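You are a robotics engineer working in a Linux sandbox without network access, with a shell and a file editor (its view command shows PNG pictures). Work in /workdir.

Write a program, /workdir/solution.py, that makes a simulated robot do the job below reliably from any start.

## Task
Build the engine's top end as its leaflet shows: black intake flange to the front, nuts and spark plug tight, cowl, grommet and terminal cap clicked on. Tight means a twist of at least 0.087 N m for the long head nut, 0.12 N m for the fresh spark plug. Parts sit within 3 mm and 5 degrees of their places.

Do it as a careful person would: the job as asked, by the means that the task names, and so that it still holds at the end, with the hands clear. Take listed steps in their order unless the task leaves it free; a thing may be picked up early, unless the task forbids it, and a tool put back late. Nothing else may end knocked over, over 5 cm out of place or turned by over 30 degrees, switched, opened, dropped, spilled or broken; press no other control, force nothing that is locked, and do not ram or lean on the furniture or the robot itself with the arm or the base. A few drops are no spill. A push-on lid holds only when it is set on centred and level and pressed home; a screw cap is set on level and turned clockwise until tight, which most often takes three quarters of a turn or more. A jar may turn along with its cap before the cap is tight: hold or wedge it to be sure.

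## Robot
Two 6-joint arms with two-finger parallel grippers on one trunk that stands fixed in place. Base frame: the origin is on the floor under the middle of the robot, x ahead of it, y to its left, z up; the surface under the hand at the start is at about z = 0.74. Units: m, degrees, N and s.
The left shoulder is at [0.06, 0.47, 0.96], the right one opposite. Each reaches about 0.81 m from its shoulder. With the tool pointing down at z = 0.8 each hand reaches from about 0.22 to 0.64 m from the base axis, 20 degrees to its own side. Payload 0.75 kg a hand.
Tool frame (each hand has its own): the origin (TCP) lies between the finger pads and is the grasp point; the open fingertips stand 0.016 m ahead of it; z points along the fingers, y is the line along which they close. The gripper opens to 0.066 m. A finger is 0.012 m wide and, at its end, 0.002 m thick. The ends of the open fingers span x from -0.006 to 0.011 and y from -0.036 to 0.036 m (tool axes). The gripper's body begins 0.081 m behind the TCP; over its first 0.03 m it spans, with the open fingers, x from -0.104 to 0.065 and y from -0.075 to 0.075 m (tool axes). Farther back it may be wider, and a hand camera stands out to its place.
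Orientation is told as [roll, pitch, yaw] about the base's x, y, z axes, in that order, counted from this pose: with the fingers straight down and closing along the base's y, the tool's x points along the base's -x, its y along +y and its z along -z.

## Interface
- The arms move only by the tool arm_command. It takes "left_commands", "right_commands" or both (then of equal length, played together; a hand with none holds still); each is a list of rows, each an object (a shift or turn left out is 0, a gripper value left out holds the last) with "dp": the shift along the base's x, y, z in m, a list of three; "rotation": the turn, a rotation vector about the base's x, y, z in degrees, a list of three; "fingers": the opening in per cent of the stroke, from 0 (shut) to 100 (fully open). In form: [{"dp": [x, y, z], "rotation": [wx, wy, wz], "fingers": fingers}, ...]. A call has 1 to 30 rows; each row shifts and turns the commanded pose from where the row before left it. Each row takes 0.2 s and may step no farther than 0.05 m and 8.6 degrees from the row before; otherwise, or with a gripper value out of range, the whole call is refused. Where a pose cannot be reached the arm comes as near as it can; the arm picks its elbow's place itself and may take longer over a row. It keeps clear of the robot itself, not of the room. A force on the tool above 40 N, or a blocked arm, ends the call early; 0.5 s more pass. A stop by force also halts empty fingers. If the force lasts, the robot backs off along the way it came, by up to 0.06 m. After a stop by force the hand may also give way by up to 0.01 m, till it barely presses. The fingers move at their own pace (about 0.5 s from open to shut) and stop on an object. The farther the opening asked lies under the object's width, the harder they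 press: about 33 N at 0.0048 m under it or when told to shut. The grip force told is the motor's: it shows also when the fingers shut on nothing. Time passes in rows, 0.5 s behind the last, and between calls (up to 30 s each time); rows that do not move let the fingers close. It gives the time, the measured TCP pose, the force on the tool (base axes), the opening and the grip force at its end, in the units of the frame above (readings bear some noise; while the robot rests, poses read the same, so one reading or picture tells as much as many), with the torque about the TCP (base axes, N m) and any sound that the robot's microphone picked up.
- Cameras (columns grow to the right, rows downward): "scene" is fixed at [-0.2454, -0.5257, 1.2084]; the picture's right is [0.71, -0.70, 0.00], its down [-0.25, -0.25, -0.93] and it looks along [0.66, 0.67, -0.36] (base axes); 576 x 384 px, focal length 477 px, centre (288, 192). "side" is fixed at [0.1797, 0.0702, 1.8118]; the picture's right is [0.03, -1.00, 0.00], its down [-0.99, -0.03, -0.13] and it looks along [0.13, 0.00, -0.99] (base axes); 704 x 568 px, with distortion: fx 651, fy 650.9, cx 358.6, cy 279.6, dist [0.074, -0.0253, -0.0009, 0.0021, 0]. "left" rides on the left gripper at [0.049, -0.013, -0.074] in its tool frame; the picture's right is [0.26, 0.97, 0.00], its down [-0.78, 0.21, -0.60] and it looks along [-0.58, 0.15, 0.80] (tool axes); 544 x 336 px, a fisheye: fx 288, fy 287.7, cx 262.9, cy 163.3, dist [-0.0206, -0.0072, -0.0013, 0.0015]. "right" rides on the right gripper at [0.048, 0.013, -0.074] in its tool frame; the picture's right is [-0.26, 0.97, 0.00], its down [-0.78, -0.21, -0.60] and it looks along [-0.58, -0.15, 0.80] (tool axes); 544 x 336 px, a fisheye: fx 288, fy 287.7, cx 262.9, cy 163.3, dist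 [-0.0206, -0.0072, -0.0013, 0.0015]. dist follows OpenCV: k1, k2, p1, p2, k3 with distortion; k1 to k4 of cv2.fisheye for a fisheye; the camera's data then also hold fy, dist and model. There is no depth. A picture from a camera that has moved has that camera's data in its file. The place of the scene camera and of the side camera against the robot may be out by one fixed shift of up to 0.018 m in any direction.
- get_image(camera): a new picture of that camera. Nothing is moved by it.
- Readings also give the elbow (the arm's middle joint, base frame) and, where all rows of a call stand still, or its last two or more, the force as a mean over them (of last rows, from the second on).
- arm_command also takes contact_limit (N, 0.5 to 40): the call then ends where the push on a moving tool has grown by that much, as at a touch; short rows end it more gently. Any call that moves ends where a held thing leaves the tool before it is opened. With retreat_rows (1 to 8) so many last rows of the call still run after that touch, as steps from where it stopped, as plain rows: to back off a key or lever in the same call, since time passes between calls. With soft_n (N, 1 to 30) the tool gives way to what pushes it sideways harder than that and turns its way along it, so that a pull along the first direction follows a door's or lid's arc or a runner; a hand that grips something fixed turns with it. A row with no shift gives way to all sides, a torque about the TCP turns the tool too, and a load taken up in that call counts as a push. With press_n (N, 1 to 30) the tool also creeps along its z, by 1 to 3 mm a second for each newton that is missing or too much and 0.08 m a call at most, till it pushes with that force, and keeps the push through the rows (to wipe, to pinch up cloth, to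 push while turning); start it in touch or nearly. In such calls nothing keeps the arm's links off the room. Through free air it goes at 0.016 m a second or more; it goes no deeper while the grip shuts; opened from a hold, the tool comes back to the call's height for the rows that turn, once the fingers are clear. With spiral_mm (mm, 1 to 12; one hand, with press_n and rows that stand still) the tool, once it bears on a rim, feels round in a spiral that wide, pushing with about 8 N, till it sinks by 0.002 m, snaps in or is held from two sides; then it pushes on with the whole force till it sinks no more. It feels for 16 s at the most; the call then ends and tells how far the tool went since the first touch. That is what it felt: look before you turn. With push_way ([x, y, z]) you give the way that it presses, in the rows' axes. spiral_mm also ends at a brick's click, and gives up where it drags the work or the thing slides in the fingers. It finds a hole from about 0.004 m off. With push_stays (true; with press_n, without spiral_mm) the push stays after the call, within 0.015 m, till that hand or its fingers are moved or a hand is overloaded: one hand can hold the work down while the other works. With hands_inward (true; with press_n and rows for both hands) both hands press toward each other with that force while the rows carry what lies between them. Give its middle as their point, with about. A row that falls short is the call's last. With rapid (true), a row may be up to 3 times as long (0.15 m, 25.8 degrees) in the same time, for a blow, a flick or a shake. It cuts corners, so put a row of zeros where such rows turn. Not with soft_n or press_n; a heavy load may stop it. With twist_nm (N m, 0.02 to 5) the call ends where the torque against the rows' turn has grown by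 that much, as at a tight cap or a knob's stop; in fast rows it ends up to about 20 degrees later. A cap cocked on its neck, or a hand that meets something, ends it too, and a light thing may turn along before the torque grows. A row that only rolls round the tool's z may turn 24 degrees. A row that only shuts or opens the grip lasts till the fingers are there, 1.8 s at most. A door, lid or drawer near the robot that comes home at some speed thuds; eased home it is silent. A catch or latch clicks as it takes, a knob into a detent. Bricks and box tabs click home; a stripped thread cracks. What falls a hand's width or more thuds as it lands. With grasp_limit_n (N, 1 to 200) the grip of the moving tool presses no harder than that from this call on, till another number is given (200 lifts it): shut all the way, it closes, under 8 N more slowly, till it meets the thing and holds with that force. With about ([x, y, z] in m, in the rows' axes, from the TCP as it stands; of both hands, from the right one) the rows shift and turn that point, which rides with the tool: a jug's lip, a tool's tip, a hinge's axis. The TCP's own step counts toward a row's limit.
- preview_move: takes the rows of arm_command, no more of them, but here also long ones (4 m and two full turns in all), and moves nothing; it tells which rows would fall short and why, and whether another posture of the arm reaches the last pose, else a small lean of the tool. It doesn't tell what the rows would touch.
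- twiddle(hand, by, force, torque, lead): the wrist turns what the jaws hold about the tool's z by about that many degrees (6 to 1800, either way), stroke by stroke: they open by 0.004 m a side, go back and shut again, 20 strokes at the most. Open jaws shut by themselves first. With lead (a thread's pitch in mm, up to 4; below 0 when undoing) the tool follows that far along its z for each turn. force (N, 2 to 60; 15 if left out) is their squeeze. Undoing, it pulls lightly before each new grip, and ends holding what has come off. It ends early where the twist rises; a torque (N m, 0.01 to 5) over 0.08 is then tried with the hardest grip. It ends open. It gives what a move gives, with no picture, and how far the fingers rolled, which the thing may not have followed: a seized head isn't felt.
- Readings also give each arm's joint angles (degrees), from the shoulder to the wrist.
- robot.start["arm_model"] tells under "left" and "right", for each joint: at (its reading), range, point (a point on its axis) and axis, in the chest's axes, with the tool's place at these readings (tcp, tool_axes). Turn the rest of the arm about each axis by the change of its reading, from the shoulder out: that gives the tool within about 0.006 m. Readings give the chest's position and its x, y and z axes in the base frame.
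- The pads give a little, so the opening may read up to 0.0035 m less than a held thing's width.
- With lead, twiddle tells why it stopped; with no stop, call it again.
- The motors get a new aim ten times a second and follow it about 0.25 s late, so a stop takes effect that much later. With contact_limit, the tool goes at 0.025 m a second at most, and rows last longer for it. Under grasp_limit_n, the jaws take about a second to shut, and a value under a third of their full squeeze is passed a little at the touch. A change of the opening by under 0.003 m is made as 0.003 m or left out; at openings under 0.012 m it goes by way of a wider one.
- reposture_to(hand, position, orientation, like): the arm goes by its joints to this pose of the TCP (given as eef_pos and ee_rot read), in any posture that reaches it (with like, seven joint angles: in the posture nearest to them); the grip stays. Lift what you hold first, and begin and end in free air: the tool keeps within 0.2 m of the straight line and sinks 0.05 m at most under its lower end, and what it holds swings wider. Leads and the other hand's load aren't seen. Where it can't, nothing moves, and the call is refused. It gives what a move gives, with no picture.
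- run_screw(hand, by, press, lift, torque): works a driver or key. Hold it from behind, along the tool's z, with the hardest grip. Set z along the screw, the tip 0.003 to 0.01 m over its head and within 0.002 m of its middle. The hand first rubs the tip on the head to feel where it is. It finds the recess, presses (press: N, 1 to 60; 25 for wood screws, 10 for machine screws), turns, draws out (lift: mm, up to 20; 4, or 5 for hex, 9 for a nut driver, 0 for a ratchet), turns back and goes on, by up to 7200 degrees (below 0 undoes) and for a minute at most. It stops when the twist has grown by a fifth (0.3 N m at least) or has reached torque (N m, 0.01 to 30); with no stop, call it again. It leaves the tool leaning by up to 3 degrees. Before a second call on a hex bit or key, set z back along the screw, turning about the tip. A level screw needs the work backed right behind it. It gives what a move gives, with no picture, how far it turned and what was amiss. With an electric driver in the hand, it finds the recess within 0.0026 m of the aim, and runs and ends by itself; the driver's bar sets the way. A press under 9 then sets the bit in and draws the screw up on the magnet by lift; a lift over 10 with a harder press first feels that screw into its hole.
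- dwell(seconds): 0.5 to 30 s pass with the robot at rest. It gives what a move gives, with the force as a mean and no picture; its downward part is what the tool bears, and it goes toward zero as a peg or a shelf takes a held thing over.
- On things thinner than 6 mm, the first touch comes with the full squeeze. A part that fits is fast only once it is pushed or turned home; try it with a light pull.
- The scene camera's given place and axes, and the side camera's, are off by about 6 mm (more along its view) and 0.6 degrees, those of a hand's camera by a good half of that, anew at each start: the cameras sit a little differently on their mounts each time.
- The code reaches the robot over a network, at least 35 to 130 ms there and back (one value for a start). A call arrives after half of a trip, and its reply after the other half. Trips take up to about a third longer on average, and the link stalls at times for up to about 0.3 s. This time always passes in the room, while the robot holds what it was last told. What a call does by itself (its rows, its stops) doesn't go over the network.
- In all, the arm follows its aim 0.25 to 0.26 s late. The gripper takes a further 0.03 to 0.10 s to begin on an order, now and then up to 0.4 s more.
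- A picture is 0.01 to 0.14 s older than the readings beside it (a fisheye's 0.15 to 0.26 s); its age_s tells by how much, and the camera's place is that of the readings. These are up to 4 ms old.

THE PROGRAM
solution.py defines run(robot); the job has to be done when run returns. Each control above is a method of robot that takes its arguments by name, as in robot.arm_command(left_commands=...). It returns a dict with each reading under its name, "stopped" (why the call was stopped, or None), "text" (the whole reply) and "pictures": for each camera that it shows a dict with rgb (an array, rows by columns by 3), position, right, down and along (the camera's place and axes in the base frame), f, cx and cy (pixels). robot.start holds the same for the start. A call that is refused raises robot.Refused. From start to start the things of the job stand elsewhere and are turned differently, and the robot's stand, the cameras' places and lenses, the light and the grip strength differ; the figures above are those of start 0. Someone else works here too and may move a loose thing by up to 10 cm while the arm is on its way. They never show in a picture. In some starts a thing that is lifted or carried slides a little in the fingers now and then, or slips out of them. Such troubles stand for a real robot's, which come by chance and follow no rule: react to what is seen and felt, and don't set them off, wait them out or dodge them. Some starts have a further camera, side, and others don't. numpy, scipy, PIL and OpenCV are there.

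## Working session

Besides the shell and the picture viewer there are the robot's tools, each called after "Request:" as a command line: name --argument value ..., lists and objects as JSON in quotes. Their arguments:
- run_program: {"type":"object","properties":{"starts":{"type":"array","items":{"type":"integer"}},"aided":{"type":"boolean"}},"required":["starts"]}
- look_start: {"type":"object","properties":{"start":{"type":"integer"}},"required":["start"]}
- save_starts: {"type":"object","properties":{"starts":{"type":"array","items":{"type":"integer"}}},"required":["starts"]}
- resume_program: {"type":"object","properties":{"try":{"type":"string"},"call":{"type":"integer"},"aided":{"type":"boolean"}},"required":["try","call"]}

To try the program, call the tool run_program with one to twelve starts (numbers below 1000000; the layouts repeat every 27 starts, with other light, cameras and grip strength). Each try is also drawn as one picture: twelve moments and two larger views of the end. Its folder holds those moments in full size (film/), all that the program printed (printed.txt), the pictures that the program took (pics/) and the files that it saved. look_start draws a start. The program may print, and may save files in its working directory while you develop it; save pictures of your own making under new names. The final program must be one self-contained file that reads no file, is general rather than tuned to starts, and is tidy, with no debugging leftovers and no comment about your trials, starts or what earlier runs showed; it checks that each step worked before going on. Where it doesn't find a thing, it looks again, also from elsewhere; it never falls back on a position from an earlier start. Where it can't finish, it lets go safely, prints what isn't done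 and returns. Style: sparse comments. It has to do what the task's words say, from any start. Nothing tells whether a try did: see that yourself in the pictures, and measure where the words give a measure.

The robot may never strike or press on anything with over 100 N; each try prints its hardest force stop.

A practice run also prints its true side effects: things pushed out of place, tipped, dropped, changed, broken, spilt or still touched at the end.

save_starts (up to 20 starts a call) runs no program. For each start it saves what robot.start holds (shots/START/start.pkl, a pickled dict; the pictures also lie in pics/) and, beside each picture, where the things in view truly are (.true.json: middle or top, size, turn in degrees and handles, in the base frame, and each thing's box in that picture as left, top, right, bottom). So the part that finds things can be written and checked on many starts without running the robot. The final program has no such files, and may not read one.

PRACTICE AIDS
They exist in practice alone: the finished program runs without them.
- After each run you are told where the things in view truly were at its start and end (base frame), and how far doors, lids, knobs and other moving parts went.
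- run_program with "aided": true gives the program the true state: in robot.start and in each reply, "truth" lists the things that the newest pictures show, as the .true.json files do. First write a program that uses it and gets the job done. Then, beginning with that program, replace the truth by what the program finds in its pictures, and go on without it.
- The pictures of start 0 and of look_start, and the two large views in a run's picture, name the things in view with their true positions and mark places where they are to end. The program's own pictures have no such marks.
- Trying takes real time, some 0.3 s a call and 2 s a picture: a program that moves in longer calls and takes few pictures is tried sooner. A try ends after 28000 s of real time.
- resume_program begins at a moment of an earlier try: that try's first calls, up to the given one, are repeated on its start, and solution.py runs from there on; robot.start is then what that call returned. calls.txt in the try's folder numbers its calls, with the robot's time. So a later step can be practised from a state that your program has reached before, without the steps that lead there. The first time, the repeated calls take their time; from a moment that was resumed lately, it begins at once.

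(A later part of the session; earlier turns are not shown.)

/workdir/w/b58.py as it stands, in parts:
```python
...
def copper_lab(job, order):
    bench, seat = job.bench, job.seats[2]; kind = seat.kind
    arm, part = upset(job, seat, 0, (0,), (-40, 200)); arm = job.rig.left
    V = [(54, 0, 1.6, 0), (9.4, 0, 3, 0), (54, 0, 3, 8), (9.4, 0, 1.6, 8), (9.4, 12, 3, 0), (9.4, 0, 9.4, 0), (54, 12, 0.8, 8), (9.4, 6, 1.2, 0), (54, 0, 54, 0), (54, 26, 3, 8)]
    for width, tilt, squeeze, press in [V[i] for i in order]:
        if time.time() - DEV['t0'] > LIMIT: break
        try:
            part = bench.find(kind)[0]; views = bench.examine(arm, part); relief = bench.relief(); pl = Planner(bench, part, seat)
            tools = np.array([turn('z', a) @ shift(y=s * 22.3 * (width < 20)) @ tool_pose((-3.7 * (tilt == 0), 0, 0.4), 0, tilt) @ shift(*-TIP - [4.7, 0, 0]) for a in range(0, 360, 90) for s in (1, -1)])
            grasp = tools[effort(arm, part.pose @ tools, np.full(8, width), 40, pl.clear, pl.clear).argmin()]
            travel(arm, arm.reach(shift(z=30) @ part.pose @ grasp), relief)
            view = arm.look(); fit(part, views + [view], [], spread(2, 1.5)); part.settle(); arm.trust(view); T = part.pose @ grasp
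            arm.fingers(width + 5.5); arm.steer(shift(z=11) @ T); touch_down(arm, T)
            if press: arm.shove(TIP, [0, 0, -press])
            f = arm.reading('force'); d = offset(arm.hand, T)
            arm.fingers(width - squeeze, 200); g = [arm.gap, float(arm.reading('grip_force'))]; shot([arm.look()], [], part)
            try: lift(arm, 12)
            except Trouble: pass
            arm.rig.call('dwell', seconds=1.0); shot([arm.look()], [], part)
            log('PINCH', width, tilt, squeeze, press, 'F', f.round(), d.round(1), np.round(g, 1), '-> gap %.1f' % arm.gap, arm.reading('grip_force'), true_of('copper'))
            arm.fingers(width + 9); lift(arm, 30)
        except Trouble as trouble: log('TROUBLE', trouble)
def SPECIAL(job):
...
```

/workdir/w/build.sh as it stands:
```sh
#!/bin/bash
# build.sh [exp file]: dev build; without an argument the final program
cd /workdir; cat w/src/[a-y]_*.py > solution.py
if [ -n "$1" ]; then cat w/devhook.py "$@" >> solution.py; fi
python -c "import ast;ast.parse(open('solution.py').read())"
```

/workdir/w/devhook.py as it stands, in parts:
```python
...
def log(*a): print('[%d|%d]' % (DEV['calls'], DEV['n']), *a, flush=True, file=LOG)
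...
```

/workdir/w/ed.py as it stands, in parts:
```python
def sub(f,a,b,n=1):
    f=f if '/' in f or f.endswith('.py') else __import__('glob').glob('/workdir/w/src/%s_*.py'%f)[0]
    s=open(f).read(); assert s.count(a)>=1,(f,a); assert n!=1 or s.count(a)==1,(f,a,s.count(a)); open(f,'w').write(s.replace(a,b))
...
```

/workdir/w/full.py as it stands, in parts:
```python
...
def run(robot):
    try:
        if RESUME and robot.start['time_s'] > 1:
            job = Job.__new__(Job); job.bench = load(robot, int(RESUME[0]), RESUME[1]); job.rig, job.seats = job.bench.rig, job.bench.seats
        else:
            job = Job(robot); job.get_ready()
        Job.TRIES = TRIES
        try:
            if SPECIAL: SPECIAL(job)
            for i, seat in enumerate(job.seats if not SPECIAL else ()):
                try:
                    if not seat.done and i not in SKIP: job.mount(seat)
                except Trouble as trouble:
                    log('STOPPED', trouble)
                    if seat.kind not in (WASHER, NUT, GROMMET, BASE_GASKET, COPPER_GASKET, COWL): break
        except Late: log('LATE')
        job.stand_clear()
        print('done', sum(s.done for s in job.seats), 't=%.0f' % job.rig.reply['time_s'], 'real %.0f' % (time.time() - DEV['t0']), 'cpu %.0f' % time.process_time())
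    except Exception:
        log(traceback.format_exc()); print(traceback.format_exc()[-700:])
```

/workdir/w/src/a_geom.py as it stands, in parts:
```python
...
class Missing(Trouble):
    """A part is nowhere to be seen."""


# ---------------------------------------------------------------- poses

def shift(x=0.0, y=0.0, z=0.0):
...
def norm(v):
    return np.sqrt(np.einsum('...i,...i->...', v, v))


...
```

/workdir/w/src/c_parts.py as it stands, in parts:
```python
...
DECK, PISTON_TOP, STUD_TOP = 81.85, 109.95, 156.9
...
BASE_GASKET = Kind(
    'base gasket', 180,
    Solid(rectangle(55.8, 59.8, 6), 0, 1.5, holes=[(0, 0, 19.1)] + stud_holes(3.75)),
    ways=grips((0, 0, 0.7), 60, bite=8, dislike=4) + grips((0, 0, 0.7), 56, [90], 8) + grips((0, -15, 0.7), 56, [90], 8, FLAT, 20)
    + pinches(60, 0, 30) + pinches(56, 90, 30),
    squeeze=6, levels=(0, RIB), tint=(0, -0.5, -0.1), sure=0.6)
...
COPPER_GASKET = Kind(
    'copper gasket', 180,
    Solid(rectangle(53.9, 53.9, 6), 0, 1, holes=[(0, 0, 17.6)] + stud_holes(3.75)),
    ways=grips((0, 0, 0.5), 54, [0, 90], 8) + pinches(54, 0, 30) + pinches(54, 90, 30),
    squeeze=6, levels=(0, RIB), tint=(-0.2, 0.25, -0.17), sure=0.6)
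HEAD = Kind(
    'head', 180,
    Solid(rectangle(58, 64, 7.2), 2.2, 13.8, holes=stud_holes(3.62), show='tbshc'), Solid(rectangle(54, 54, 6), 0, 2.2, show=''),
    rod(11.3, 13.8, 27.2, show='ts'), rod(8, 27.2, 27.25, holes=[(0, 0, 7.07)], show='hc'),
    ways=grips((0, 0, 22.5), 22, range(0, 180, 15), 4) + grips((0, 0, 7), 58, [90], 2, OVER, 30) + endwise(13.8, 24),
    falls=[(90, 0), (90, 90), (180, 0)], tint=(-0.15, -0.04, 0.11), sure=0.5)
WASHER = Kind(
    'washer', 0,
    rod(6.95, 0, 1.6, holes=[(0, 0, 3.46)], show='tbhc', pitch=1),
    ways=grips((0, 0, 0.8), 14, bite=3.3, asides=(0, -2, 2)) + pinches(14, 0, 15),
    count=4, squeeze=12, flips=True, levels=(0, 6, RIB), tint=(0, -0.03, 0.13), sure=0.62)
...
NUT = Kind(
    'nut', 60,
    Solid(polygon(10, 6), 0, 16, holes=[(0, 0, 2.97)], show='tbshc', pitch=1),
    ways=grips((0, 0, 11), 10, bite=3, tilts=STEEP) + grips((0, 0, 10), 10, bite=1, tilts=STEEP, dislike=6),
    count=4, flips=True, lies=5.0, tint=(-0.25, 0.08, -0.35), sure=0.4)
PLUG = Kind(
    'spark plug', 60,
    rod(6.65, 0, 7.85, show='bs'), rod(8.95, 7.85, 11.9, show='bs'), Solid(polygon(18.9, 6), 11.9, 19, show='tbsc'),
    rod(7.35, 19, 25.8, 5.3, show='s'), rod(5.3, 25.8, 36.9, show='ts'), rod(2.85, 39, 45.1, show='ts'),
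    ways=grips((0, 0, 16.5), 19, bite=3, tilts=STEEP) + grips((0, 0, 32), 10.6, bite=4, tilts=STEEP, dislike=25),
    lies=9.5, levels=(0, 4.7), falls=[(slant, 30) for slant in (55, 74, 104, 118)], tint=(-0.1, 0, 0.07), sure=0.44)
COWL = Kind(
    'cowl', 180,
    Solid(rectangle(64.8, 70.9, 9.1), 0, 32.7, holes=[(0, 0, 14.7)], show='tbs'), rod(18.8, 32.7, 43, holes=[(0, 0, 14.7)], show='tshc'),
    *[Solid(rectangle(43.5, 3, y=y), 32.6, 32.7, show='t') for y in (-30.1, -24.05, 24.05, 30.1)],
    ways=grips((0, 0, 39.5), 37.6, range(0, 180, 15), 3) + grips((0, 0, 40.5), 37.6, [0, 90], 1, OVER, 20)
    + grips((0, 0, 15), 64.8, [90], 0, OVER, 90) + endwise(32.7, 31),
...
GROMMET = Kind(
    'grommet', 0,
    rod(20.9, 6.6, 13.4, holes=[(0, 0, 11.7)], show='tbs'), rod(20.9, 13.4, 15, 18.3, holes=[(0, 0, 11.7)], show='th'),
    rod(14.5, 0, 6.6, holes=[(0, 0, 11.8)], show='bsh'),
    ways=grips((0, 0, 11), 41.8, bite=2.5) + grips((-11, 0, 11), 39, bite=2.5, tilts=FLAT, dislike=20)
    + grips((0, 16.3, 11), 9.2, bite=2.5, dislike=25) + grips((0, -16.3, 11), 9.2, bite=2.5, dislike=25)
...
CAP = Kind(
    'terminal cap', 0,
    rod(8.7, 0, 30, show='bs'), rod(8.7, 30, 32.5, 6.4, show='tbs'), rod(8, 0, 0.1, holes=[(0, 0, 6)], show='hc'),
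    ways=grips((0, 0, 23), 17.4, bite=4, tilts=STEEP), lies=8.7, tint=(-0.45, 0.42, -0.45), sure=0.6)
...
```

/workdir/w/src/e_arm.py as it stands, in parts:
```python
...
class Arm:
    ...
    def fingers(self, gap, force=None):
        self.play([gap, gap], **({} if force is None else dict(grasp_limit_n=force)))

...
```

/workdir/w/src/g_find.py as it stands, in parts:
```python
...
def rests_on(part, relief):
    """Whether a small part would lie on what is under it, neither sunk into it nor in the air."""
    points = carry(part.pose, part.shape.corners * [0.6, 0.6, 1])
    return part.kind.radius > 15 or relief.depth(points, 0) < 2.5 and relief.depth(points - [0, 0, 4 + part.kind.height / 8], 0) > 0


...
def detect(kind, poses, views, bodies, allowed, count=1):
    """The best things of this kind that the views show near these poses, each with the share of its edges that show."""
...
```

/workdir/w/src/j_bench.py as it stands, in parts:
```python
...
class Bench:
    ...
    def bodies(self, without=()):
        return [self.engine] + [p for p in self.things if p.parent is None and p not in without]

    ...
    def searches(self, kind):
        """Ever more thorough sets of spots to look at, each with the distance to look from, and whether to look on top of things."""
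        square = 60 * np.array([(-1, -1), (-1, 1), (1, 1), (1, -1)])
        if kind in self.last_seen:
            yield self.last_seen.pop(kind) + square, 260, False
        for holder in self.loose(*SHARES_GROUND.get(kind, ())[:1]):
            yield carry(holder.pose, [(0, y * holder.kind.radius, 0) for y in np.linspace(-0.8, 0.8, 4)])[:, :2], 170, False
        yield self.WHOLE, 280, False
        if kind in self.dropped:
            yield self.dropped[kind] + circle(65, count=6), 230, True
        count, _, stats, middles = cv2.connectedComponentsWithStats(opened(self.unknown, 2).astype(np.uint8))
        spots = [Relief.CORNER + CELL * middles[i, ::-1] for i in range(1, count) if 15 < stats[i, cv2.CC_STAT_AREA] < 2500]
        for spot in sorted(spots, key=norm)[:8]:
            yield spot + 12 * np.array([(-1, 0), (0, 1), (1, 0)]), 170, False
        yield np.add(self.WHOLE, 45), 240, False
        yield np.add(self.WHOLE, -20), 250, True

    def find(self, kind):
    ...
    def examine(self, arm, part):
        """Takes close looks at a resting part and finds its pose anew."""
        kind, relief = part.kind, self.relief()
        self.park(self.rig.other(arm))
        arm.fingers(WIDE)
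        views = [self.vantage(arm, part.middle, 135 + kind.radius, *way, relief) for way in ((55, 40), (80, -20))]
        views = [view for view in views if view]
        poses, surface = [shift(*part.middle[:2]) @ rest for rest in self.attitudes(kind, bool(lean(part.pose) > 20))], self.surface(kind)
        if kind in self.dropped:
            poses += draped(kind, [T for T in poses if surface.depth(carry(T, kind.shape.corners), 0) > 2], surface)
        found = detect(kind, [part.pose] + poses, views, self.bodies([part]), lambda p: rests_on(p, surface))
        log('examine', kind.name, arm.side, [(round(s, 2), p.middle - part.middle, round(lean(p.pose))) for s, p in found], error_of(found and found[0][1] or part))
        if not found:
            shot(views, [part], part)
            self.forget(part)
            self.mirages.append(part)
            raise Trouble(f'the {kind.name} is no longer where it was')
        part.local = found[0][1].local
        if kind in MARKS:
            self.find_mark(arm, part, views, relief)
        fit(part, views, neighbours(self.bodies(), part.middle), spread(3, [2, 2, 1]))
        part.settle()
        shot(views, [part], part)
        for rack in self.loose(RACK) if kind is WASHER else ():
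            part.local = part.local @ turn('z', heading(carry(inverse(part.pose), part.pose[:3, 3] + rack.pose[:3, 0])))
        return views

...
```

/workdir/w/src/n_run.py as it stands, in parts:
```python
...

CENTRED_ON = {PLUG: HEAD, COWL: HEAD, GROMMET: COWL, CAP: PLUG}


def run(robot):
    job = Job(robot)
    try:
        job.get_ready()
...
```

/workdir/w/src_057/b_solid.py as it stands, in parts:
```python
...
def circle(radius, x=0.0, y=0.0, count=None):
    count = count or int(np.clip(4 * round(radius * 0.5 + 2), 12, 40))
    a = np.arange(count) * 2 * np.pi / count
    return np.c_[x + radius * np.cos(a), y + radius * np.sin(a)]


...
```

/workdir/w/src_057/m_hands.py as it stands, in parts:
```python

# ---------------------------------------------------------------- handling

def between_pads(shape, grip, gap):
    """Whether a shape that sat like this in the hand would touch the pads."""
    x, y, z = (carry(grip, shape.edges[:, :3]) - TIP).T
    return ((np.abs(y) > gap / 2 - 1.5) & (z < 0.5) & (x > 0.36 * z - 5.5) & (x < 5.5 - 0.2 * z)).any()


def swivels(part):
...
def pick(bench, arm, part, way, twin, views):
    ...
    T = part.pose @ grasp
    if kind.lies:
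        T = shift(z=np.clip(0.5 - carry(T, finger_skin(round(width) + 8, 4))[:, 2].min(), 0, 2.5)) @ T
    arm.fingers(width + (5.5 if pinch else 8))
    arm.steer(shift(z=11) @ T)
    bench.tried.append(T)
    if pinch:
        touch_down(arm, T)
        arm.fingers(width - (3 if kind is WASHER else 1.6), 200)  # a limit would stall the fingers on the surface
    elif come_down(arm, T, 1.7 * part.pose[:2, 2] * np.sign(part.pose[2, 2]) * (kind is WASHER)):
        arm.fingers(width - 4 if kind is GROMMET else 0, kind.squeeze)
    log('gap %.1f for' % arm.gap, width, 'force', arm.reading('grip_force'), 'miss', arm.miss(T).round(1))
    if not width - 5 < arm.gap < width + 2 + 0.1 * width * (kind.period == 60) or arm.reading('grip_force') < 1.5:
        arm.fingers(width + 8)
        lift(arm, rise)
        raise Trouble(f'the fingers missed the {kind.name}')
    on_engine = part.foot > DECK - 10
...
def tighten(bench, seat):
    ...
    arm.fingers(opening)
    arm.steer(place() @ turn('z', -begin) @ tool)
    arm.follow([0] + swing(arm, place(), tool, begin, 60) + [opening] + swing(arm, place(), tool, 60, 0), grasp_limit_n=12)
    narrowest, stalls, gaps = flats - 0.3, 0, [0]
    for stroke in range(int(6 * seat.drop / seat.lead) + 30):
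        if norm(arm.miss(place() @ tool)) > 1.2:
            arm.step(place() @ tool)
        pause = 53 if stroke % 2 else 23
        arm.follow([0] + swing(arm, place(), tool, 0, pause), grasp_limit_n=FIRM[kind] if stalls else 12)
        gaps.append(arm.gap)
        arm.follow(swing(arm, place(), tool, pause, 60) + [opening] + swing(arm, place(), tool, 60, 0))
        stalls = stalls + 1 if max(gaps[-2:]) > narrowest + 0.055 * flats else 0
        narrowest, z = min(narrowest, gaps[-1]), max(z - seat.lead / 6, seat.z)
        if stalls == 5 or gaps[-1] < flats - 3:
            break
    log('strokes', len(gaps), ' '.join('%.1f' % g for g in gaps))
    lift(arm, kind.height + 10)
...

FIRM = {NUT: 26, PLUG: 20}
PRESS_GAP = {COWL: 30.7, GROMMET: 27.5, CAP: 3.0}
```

```bash
cd /workdir/w; cat > e9.py <<'E'
from ed import *
sub('j', "yield self.last_seen.pop(kind) + square, 260, False", "yield self.last_seen[kind] + square, 260, False")
sub('j', """        if kind in self.dropped:
            yield self.dropped[kind] + circle(65, count=6), 230, True
""", """        if kind in self.last_seen:
            yield self.dropped.setdefault(kind, self.last_seen[kind]) + circle(65, count=6), 230, True
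""")
sub('j', """        yield np.add(self.WHOLE, -20), 250, True
""", """        yield np.multiply(self.WHOLE, 1.45), 280, False
        yield np.add(self.WHOLE, -20), 250, True
""")
sub('j', """        found = detect(kind, [part.pose] + poses, views, self.bodies([part]), lambda p: rests_on(p, surface))
""", """        threaded = part.foot > DECK
        found = detect(kind, [part.pose] + poses, views, self.bodies([part]),
                       lambda p: threaded and norm(p.middle - part.middle) < 2.5 or rests_on(p, surface))
""")
sub('m', "arm.fingers(width - (3 if kind is WASHER else 1.6), 200)", "arm.fingers(width - PINCH[kind], 200)")
sub('m', """

FIRM = {NUT: 26, PLUG: 20}
PRESS_GAP = {COWL: 30.7, GROMMET: 27.5, CAP: 3.0}
""", "")
sub('m', """handling

""", """handling

PINCH = {WASHER: 3.0, BASE_GASKET: 1.6, COPPER_GASKET: 1.1}
TIGHTENING_GRIP = {NUT: 26, PLUG: 20}
PRESS_GAP = {COWL: 30.7, GROMMET: 27.5, CAP: 3.0}


""")
sub('m', "FIRM[kind]", "TIGHTENING_GRIP[kind]")
sub('n', """CENTRED_ON = {PLUG: HEAD, COWL: HEAD, GROMMET: COWL, CAP: PLUG}


""", "")
sub('n', """the job

""", """the job

CENTRED_ON = {PLUG: HEAD, COWL: HEAD, GROMMET: COWL, CAP: PLUG}


""")
sub('a', '''    """A part is nowhere to be seen."""
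''', '''    """A part is nowhere to be seen."""


MISHAPS = Trouble, ArithmeticError, LookupError, ValueError, cv2.error
''')
sub('n', "except Trouble as trouble:", "except MISHAPS as trouble:", 3)
sub('n', "log('TROUBLE', trouble)", "log('TROUBLE', trouble, '' if isinstance(trouble, Trouble) else 'BUG ' + traceback.format_exc())")
E
python e9.py; tail -c 300 src/m_hands.py | cat -A | tail -4; cat b57.py; cd ..; w/build.sh w/full.py w/b57.py && python w/lint.py; ls w/resume.txt; cat w/src/b_solid.py w/src/d_vision.py
```

```text
        if force[2] > (20 if bench.rig.clicks > seat.clicks else limit) or miss[2] < -9 or not arm.shove(corner, np.r_[0.4 * force[:2], -3.5]):$
            break$
    arm.relax()$
    lift(arm, 30)$

LIMIT = 5700
unused: ['TRACE', 'run', 'shots', 'true_of']
unused local shot {'ims', 'P'}


# ---------------------------------------------------------------- solids

def circle(radius, x=0.0, y=0.0, count=None):
    count = count or int(np.clip(4 * round(radius * 0.5 + 2), 12, 40))
    a = np.arange(count) * 2 * np.pi / count
    return np.c_[x + radius * np.cos(a), y + radius * np.sin(a)]


def polygon(across_flats, count):
    a = (np.arange(count) + 0.5) * 2 * np.pi / count + np.pi / 2
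    return across_flats / 2 / np.cos(np.pi / count) * np.c_[np.cos(a), np.sin(a)]


def rectangle(length, width, radius=0.0, x=0.0, y=0.0):
    out = []
    for k, (sx, sy) in enumerate([(1, 1), (-1, 1), (-1, -1), (1, -1)]):
        a = np.radians(90 * k + np.linspace(0, 90, 5 if radius else 1))
        out.append(np.c_[x + sx * (length / 2 - radius) + radius * np.cos(a),
                         y + sy * (width / 2 - radius) + radius * np.sin(a)])
    return np.concatenate(out)


class Solid:
    """A convex outline drawn up from z0 to z1, with round holes.

    show picks the edges that a camera can rely on: t(op), b(ottom), s(ides), h(ole rims), c(reases).
    """

    def __init__(self, outline, z0, z1, top=None, holes=(), show='tbsh', place=np.eye(4), pitch=2.0):
        top = outline if top is None else top
        low, high = np.c_[outline, np.full(len(outline), z0)], np.c_[top, np.full(len(top), z1)]
        side = unit(np.cross(np.roll(low + high, -1, 0) - low - high, high - low))
        up = np.tile([0.0, 0, 1], (len(low), 1))
        self.place, self.holes, self.z0, self.z1 = place, list(holes), z0, z1
        self.back = inverse(place)
        self.normals = np.r_[side, up[:1], -up[:1]]
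        self.levels = np.r_[(side * low).sum(1), z1, -z0]
        self.corners = carry(place, np.r_[low, high])
        self.middle = np.r_[low, high].mean(0)
        self.radius = norm(np.r_[low, high] - self.middle).max()
        lines = []
        if 't' in show:
            lines.append((high, np.roll(high, -1, 0), up, side))
        if 'b' in show:
            lines.append((low, np.roll(low, -1, 0), -up, side))
        if 's' in show:
            lines.append((low, high, np.roll(side, 1, 0), side))
        for x, y, r in self.holes if 'h' in show else []:
            rim = circle(r, x, y)
            wall = unit(np.c_[[x, y] - (rim + np.roll(rim, -1, 0)) / 2, np.zeros(len(rim))])
            for z, face in (z1, 1.0), (z0, -1.0):
                ring = np.c_[rim, np.full(len(rim), z)]
                lines.append((ring, np.roll(ring, -1, 0), 0 * wall + [0, 0, face], wall))
        self.edges = np.zeros((0, 13))
        for a, b, first, second in lines:
            count = np.maximum(1, np.round(norm(b - a) / pitch)).astype(int)
            i = np.repeat(np.arange(len(a)), count)
            t = np.concatenate([(np.arange(n) + 0.5) / n for n in count])[:, None]
            crease = ('c' in show) & ((first * second).sum(1) < 0.8)
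            axes = [v[i] @ place[:3, :3].T for v in (unit(b - a), first, second)]
            self.edges = np.r_[self.edges, np.c_[carry(place, a[i] + t * (b - a)[i]), *axes, crease[i]]]

    def hides(self, points, eye, grow=-0.2):
        P, eye = carry(self.back, points), carry(self.back, eye)
        way = unit(eye - P)
        along = np.maximum(((self.middle - P) * way).sum(1), 0)
        near = np.flatnonzero(norm(P + along[:, None] * way - self.middle) < self.radius + max(grow, 0) * 2)
        out = np.zeros(len(P), bool)
        if len(near):
            P, way = P[near], way[near]
            rate = way @ self.normals.T + 1e-9
            t = (self.levels + grow - P @ self.normals.T) / rate
            enter = np.maximum(np.where(rate < 0, t, -1e9).max(1), 0)
            leave = np.where(rate > 0, t, 1e9).min(1)
            hit = (enter < leave) & (leave < norm(eye - P))
            for x, y, r in self.holes:
                ends = [norm((P + s[:, None] * way)[:, :2] - [x, y]) for s in (enter, np.maximum(leave, enter))]
                hit &= np.maximum(*ends) > r - grow
            out[near] = hit
        return out


def rod(radius, z0, z1, top_radius=None, x=0.0, y=0.0, **options):
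    low = circle(radius, x, y)
    return Solid(low, z0, z1, circle(top_radius or radius, x, y, len(low)), **options)


class Shape:
    def __init__(self, *solids, margin=-0.2):
        self.solids, self.margin = solids, margin
        self.edges = np.concatenate([s.edges for s in solids])
        self.corners = np.concatenate([s.corners for s in solids])

    def facing(self, eye):
        """Which edge points lie on an outline, or on a crease that faces the eye."""
        look = eye - self.edges[:, :3]
        a, b = (look * self.edges[:, 6:9]).sum(1) > 0, (look * self.edges[:, 9:12]).sum(1) > 0
        return np.flatnonzero((a != b) | (a & (self.edges[:, 12] > 0)))

    def hides(self, points, eye):
        out = np.zeros(len(points), bool)
        for solid in self.solids:
            out |= solid.hides(points, eye, self.margin)
        return out


class Wires(Shape):
    """Bare lines, each given by its ends and its number of points."""

    def __init__(self, lines):
        self.solids = ()
        self.edges = np.array([np.r_[a + (b - a) * (i + 0.5) / n, unit(b - a), 0, 0, 1, 0, 0, -1, 1]
                               for a, b, n in lines for i in range(n)])


class Frame:
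    """A pose that pictures may refine, in a parent frame or in the world, and the shape that rides on it."""

    def __init__(self, local, shape=None, parent=None):
        self.local, self.shape, self.parent = local.copy(), shape, parent

    @property
    def pose(self):
        return self.local if self.parent is None else self.parent.pose @ self.local

    def chain(self):
        return [self] + (self.parent.chain() if self.parent else [])


def hidden(body, points, eye):
    back = inverse(body.pose)
    return body.shape.hides(carry(back, points), carry(back, eye))


# ---------------------------------------------------------------- pictures

def sample(image, uv):
    uv = uv.astype(np.float32)
    return cv2.remap(image, uv[..., 0], uv[..., 1], cv2.INTER_CUBIC, borderMode=cv2.BORDER_REPLICATE)


class View:
    """A hand camera's picture, with the frames of the hand and the camera when it was taken."""
    BINS, PAD = 8, 70

    def __init__(self, picture, hand, mount, gap):
        self.rgb = np.ascontiguousarray(picture['rgb'])
        self.focal = np.array([picture['f'], picture.get('fy', picture['f'])])
        self.centre = np.array([picture['cx'], picture['cy']])
        self.bend = np.r_[np.asarray(picture['dist'])[3::-1], 1.0]
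        self.size = np.array(self.rgb.shape[1::-1])
        self.hand, self.gap = Frame(hand), gap
        self.camera = Frame(mount, parent=self.hand)
        self.tone = cv2.GaussianBlur(np.sqrt(self.rgb.astype(np.float32) + 8) * 16, (0, 0), 0.6)
        self.clear = self.clear_of_fingers()

    @property
    def eye(self):
        return self.camera.pose[:3, 3]

    def project(self, points):
        X = carry(inverse(self.camera.pose), points)
        r = norm(X[..., :2]) + 1e-9
        angle = np.arctan2(r, X[..., 2])
        return X[..., :2] * (angle * np.polyval(self.bend, np.minimum(angle, 1.4) ** 2) / r)[..., None] * self.focal + self.centre

    def ray(self, uv):
        x = (np.asarray(uv, float) - self.centre) / self.focal
        angle = r = norm(x)[..., None] + 1e-9
        for _ in range(5):
            angle = r / np.polyval(self.bend, angle ** 2)
        return np.concatenate([x / r * np.sin(angle), np.cos(angle)], -1) @ self.camera.pose[:3, :3].T

    def on_level(self, uv, z):
        way = self.ray(uv)
        return self.eye + way * (z - self.eye[2]) / np.minimum(way[..., 2:], -1e-3)

    @cached_property
    def tints(self):
        """Brightness, redness and blueness of each pixel as logarithms, counted from those of the table."""
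        rgb = np.log(cv2.GaussianBlur(self.rgb.astype(np.float32), (0, 0), 0.8) + 6)
        v, u = np.nonzero(self.clear[::6, ::6])
        x, y, _ = self.on_level(6 * np.c_[u, v], 0).T
        table = (np.abs(x + 30) < 180) & (np.abs(y - 30) < 330)
        r, g, b = np.moveaxis(rgb - np.median(rgb[6 * v, 6 * u][table | (table.sum() < 80)], 0), -1, 0)
        return np.stack([g, r - g, b - g], -1)

    @cached_property
    def bare(self):
        """Where the picture shows the bare table: wide, smooth patches of its colour."""
        tone = cv2.GaussianBlur(self.tone, (0, 0), 0.9)
        slope = norm(np.concatenate([cv2.Sobel(tone, -1, 1, 0), cv2.Sobel(tone, -1, 0, 1)], -1)) / 8
        light, red, blue = np.moveaxis(self.tints, -1, 0)
        smooth = self.clear & (slope < max(2.2, 3 * np.median(slope[self.clear])))
        smooth &= (np.abs(red) < 0.2) & (np.abs(blue) < 0.25) & (light > -0.9)
        smooth = cv2.morphologyEx(smooth.astype(np.uint8), cv2.MORPH_OPEN, np.ones((5, 5), np.uint8))
        labels = cv2.connectedComponents(smooth, connectivity=4)[1]
        area = np.bincount(labels.ravel())
        table = (area > 1500) & (np.abs(np.bincount(labels.ravel(), (blue - red).ravel())) < 0.12 * area)
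        return cv2.dilate(table[labels] * smooth, np.ones((3, 3), np.uint8)) > 0

    def clear_of_fingers(self):
        mask = np.zeros(self.size[::-1], np.uint8)
        for solid in finger_solids(self.gap):
            a, b = solid.corners[:, None], solid.corners[None]
            points = np.concatenate([(a + t * (b - a)).reshape(-1, 3) for t in (0, 0.25, 0.5)])
            uv = self.project(carry(self.hand.pose, points))
            cv2.fillConvexPoly(mask, cv2.convexHull(np.round(uv).astype(np.int32)), 1)
        mask = cv2.dilate(mask, np.ones((5, 5), np.uint8))
        v, u = np.indices(mask.shape)
        mask[norm((np.stack([u, v], -1) - self.centre) / self.focal) > LENS_RIM] = 1
        mask[:3] = mask[-3:] = mask[:, :3] = mask[:, -3:] = 1
        return mask == 0

    def at(self, image, uv):
        i = np.clip(np.round(uv).astype(int), 0, self.size - 1)
        return image[i[..., 1], i[..., 0]]

    def shows(self, uv):
        return self.at(self.clear, uv)

    def outline(self, body, blockers=()):
        """The body's edge points that this camera should see, as rows of point and tangent in the body's frame."""
        T = body.pose
        edges = body.shape.edges[body.shape.facing(carry(inverse(T), self.eye))]
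        edges = edges[self.shows(self.project(carry(T, edges[:, :3])))]
        for other in [body] + [b for b in blockers if b is not body]:
            back = inverse(other.pose)
            edges = edges[~other.shape.hides(carry(back @ T, edges[:, :3]), carry(back, self.eye))]
        return edges[:, :6]

    def across(self, T, edges):
        """World points, their pixels, the edges' normals in the picture and the pixel shift along these per mm."""
        P, tangent = carry(T, edges[:, :3]), edges[:, 3:6] @ T[:3, :3].T
        side = unit(np.cross(P - self.eye, tangent))
        uv, ahead, aside = self.project(np.stack([P, P + 0.1 * tangent, P + 0.1 * side]))
        normal = unit(ahead - uv)[:, ::-1] * [1, -1]
        return P, uv, normal, side * ((aside - uv) * normal).sum(1)[:, None] / 0.1

    def find_edges(self, uv, normal, reach):
        """Distance along each normal to the likeliest edge, and how much that edge counts."""
        steps = np.arange(-reach - 1, reach + 1.01, 0.5)
        line = uv[:, None] + steps[:, None] * normal[:, None]
        tangent = (normal[:, ::-1] * [1, -1])[:, None]
        a, b, c = (sample(self.tone, line + k * tangent) for k in (-1, 0, 1))
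        mean = (a + b + c) / 3
        G = norm(mean[:, 2:] - mean[:, :-2])
        straight = G[:, 1:-1] > 0.9 * norm(c - a)[:, 2:-2]
        peak = (G[:, 1:-1] >= G[:, 2:]) & (G[:, 1:-1] >= G[:, :-2]) & straight
        merit = peak * np.sqrt(G[:, 1:-1]) * np.exp(-0.5 * (steps[2:-2] / (0.8 * reach)) ** 2)
        rows, i = np.arange(len(uv)), merit.argmax(1) + 1
        before, top, after = G[rows, i - 1], G[rows, i], G[rows, i + 1]
        distance = steps[i + 1] + np.clip(0.25 * (before - after) / (before - 2 * top + after - 1e-9), -0.5, 0.5)
        return distance, (merit.max(1) > 0) * np.clip((top - 3) / 10, 0, 1)

    @cached_property
    def maps(self):
        """For each edge direction, how near every pixel is to such an edge, in per cent."""
        gx, gy = cv2.Sobel(self.tone, -1, 1, 0) / 8, cv2.Sobel(self.tone, -1, 0, 1) / 8
        xx, yy, xy = (gx * gx).sum(2), (gy * gy).sum(2), (gx * gy).sum(2)
        strength, angle = np.sqrt(xx + yy), 0.5 * np.arctan2(2 * xy, xx - yy)
        v, u = np.indices(strength.shape)
        here, step = np.stack([u, v], -1), np.stack([np.cos(angle), np.sin(angle)], -1)
        ridge = (strength >= sample(strength, here + step)) & (strength >= sample(strength, here - step))
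        edge = ridge * np.clip((strength - 2.5) / 7, 0, 1) * self.clear
        maps = []
        for k in range(self.BINS):
            match = edge * np.clip(3 * np.cos(2 * angle - 2 * np.pi * k / self.BINS) - 1.6, 0, 1)
            near = cv2.GaussianBlur(cv2.dilate(match.astype(np.float32), np.ones((2, 2), np.uint8), anchor=(0, 0)), (0, 0), 0.9)
            maps.append(np.pad(100 * np.where(self.clear, near, 0.15), self.PAD, constant_values=15))
        return np.array(maps).astype(np.uint8)

    def matches(self, T, edges, shifts):
        """How well an outline matches the picture at each of these shifts, in pixels."""
        _, uv, normal, _ = self.across(T, edges[::len(edges) // 160 + 1])
        k = np.round(np.arctan2(normal[:, 1], normal[:, 0]) / np.pi * self.BINS).astype(int) % self.BINS
        u, v = (np.clip(np.floor(uv).astype(int), 0, self.size - 1) + self.PAD).T
        du, dv = np.moveaxis(np.clip(np.round(shifts).astype(int), -self.PAD, self.PAD), -1, 0)
        _, rows, columns = self.maps.shape
        return self.maps.ravel()[((k * rows + v) * columns + u) + (dv * columns + du)[..., None]].mean(-1) / 100


def square_grid(reach, step=1.0):
    steps = step * np.arange(-int(reach / step), int(reach / step) + 1)
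    return np.stack(np.meshgrid(steps, steps, indexing='ij'), -1)


def refine(pairs, free, blockers=(), reaches=(4, 3, 2, 1.5, 1.5)):
    """Moves the free frames till, for each pair of a view and a body, the body's edges lie on the picture's.

    free maps a frame to (expected pose, spread of its six nudges). Gives the share of each body's edge
    points that each view confirms, with their number, and the information that the pictures hold.
    """
    frames = list(free)
    bodies = list(dict.fromkeys([body for _, body in pairs] + list(blockers)))
    support = {}
    for step, reach in enumerate(reaches):
        if step % 2 == 0:
            outlines = {(view, body): view.outline(body, bodies) for view, body in pairs}
        H, g = np.zeros((6 * len(frames),) * 2), np.zeros(6 * len(frames))
        for (view, body), edges in outlines.items():
            support[view, body] = 0.0, len(edges)
            if len(edges) < 4:
                continue
            P, uv, normal, slope = view.across(body.pose, edges)
            distance, trust = view.find_edges(uv, normal, reach)
            J = np.zeros((len(P), len(g)))
            for i, frame in enumerate(frames):
                sign = (frame in body.chain()) - (frame in view.camera.chain())
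                if sign:
                    axes = frame.parent.pose[:3, :3] if frame.parent else np.eye(3)
                    J[:, 6 * i:6 * i + 6] = sign * np.c_[np.radians(np.cross(P - frame.pose[:3, 3], slope)) @ axes, slope @ axes]
            weight = trust / (1 + (distance / (0.3 * reach)) ** 2) / (0.4 * reach) ** 2
            H += J.T @ (J * weight[:, None])
            g += J.T @ (weight * distance)
            support[view, body] = np.mean((trust > 0.15) & (np.abs(distance) < 0.8)), len(edges)
        if frames:
            prior = np.concatenate([np.asarray(free[f][1], float) ** -2 for f in frames])
            drift = np.concatenate([offset(f.local, free[f][0]) for f in frames])
            d = np.linalg.solve(H + np.diag(prior), g - prior * drift)
            for i, frame in enumerate(frames):
                frame.local = nudged(frame.local, d[6 * i:6 * i + 6])
    return support, H


def spread(degrees, mm):
    return np.r_[np.broadcast_to(degrees, 3), np.broadcast_to(mm, 3)]


def share(support):
    shares, counts = np.reshape(list(support.values()), (-1, 2)).T
    return shares @ counts / max(counts.sum(), 40)ls: cannot access 'w/resume.txt': No such file or directory
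```

```bash
cd /workdir; printf '\nLIMIT = 7600; TRIES = 8\n' > w/b59.py; w/build.sh w/full.py w/b59.py; rm -rf w/src_059; cp -r w/src w/src_059; df -h . | tail -1
```

```text
/dev/vda        252G   14G   68G  17% /
```

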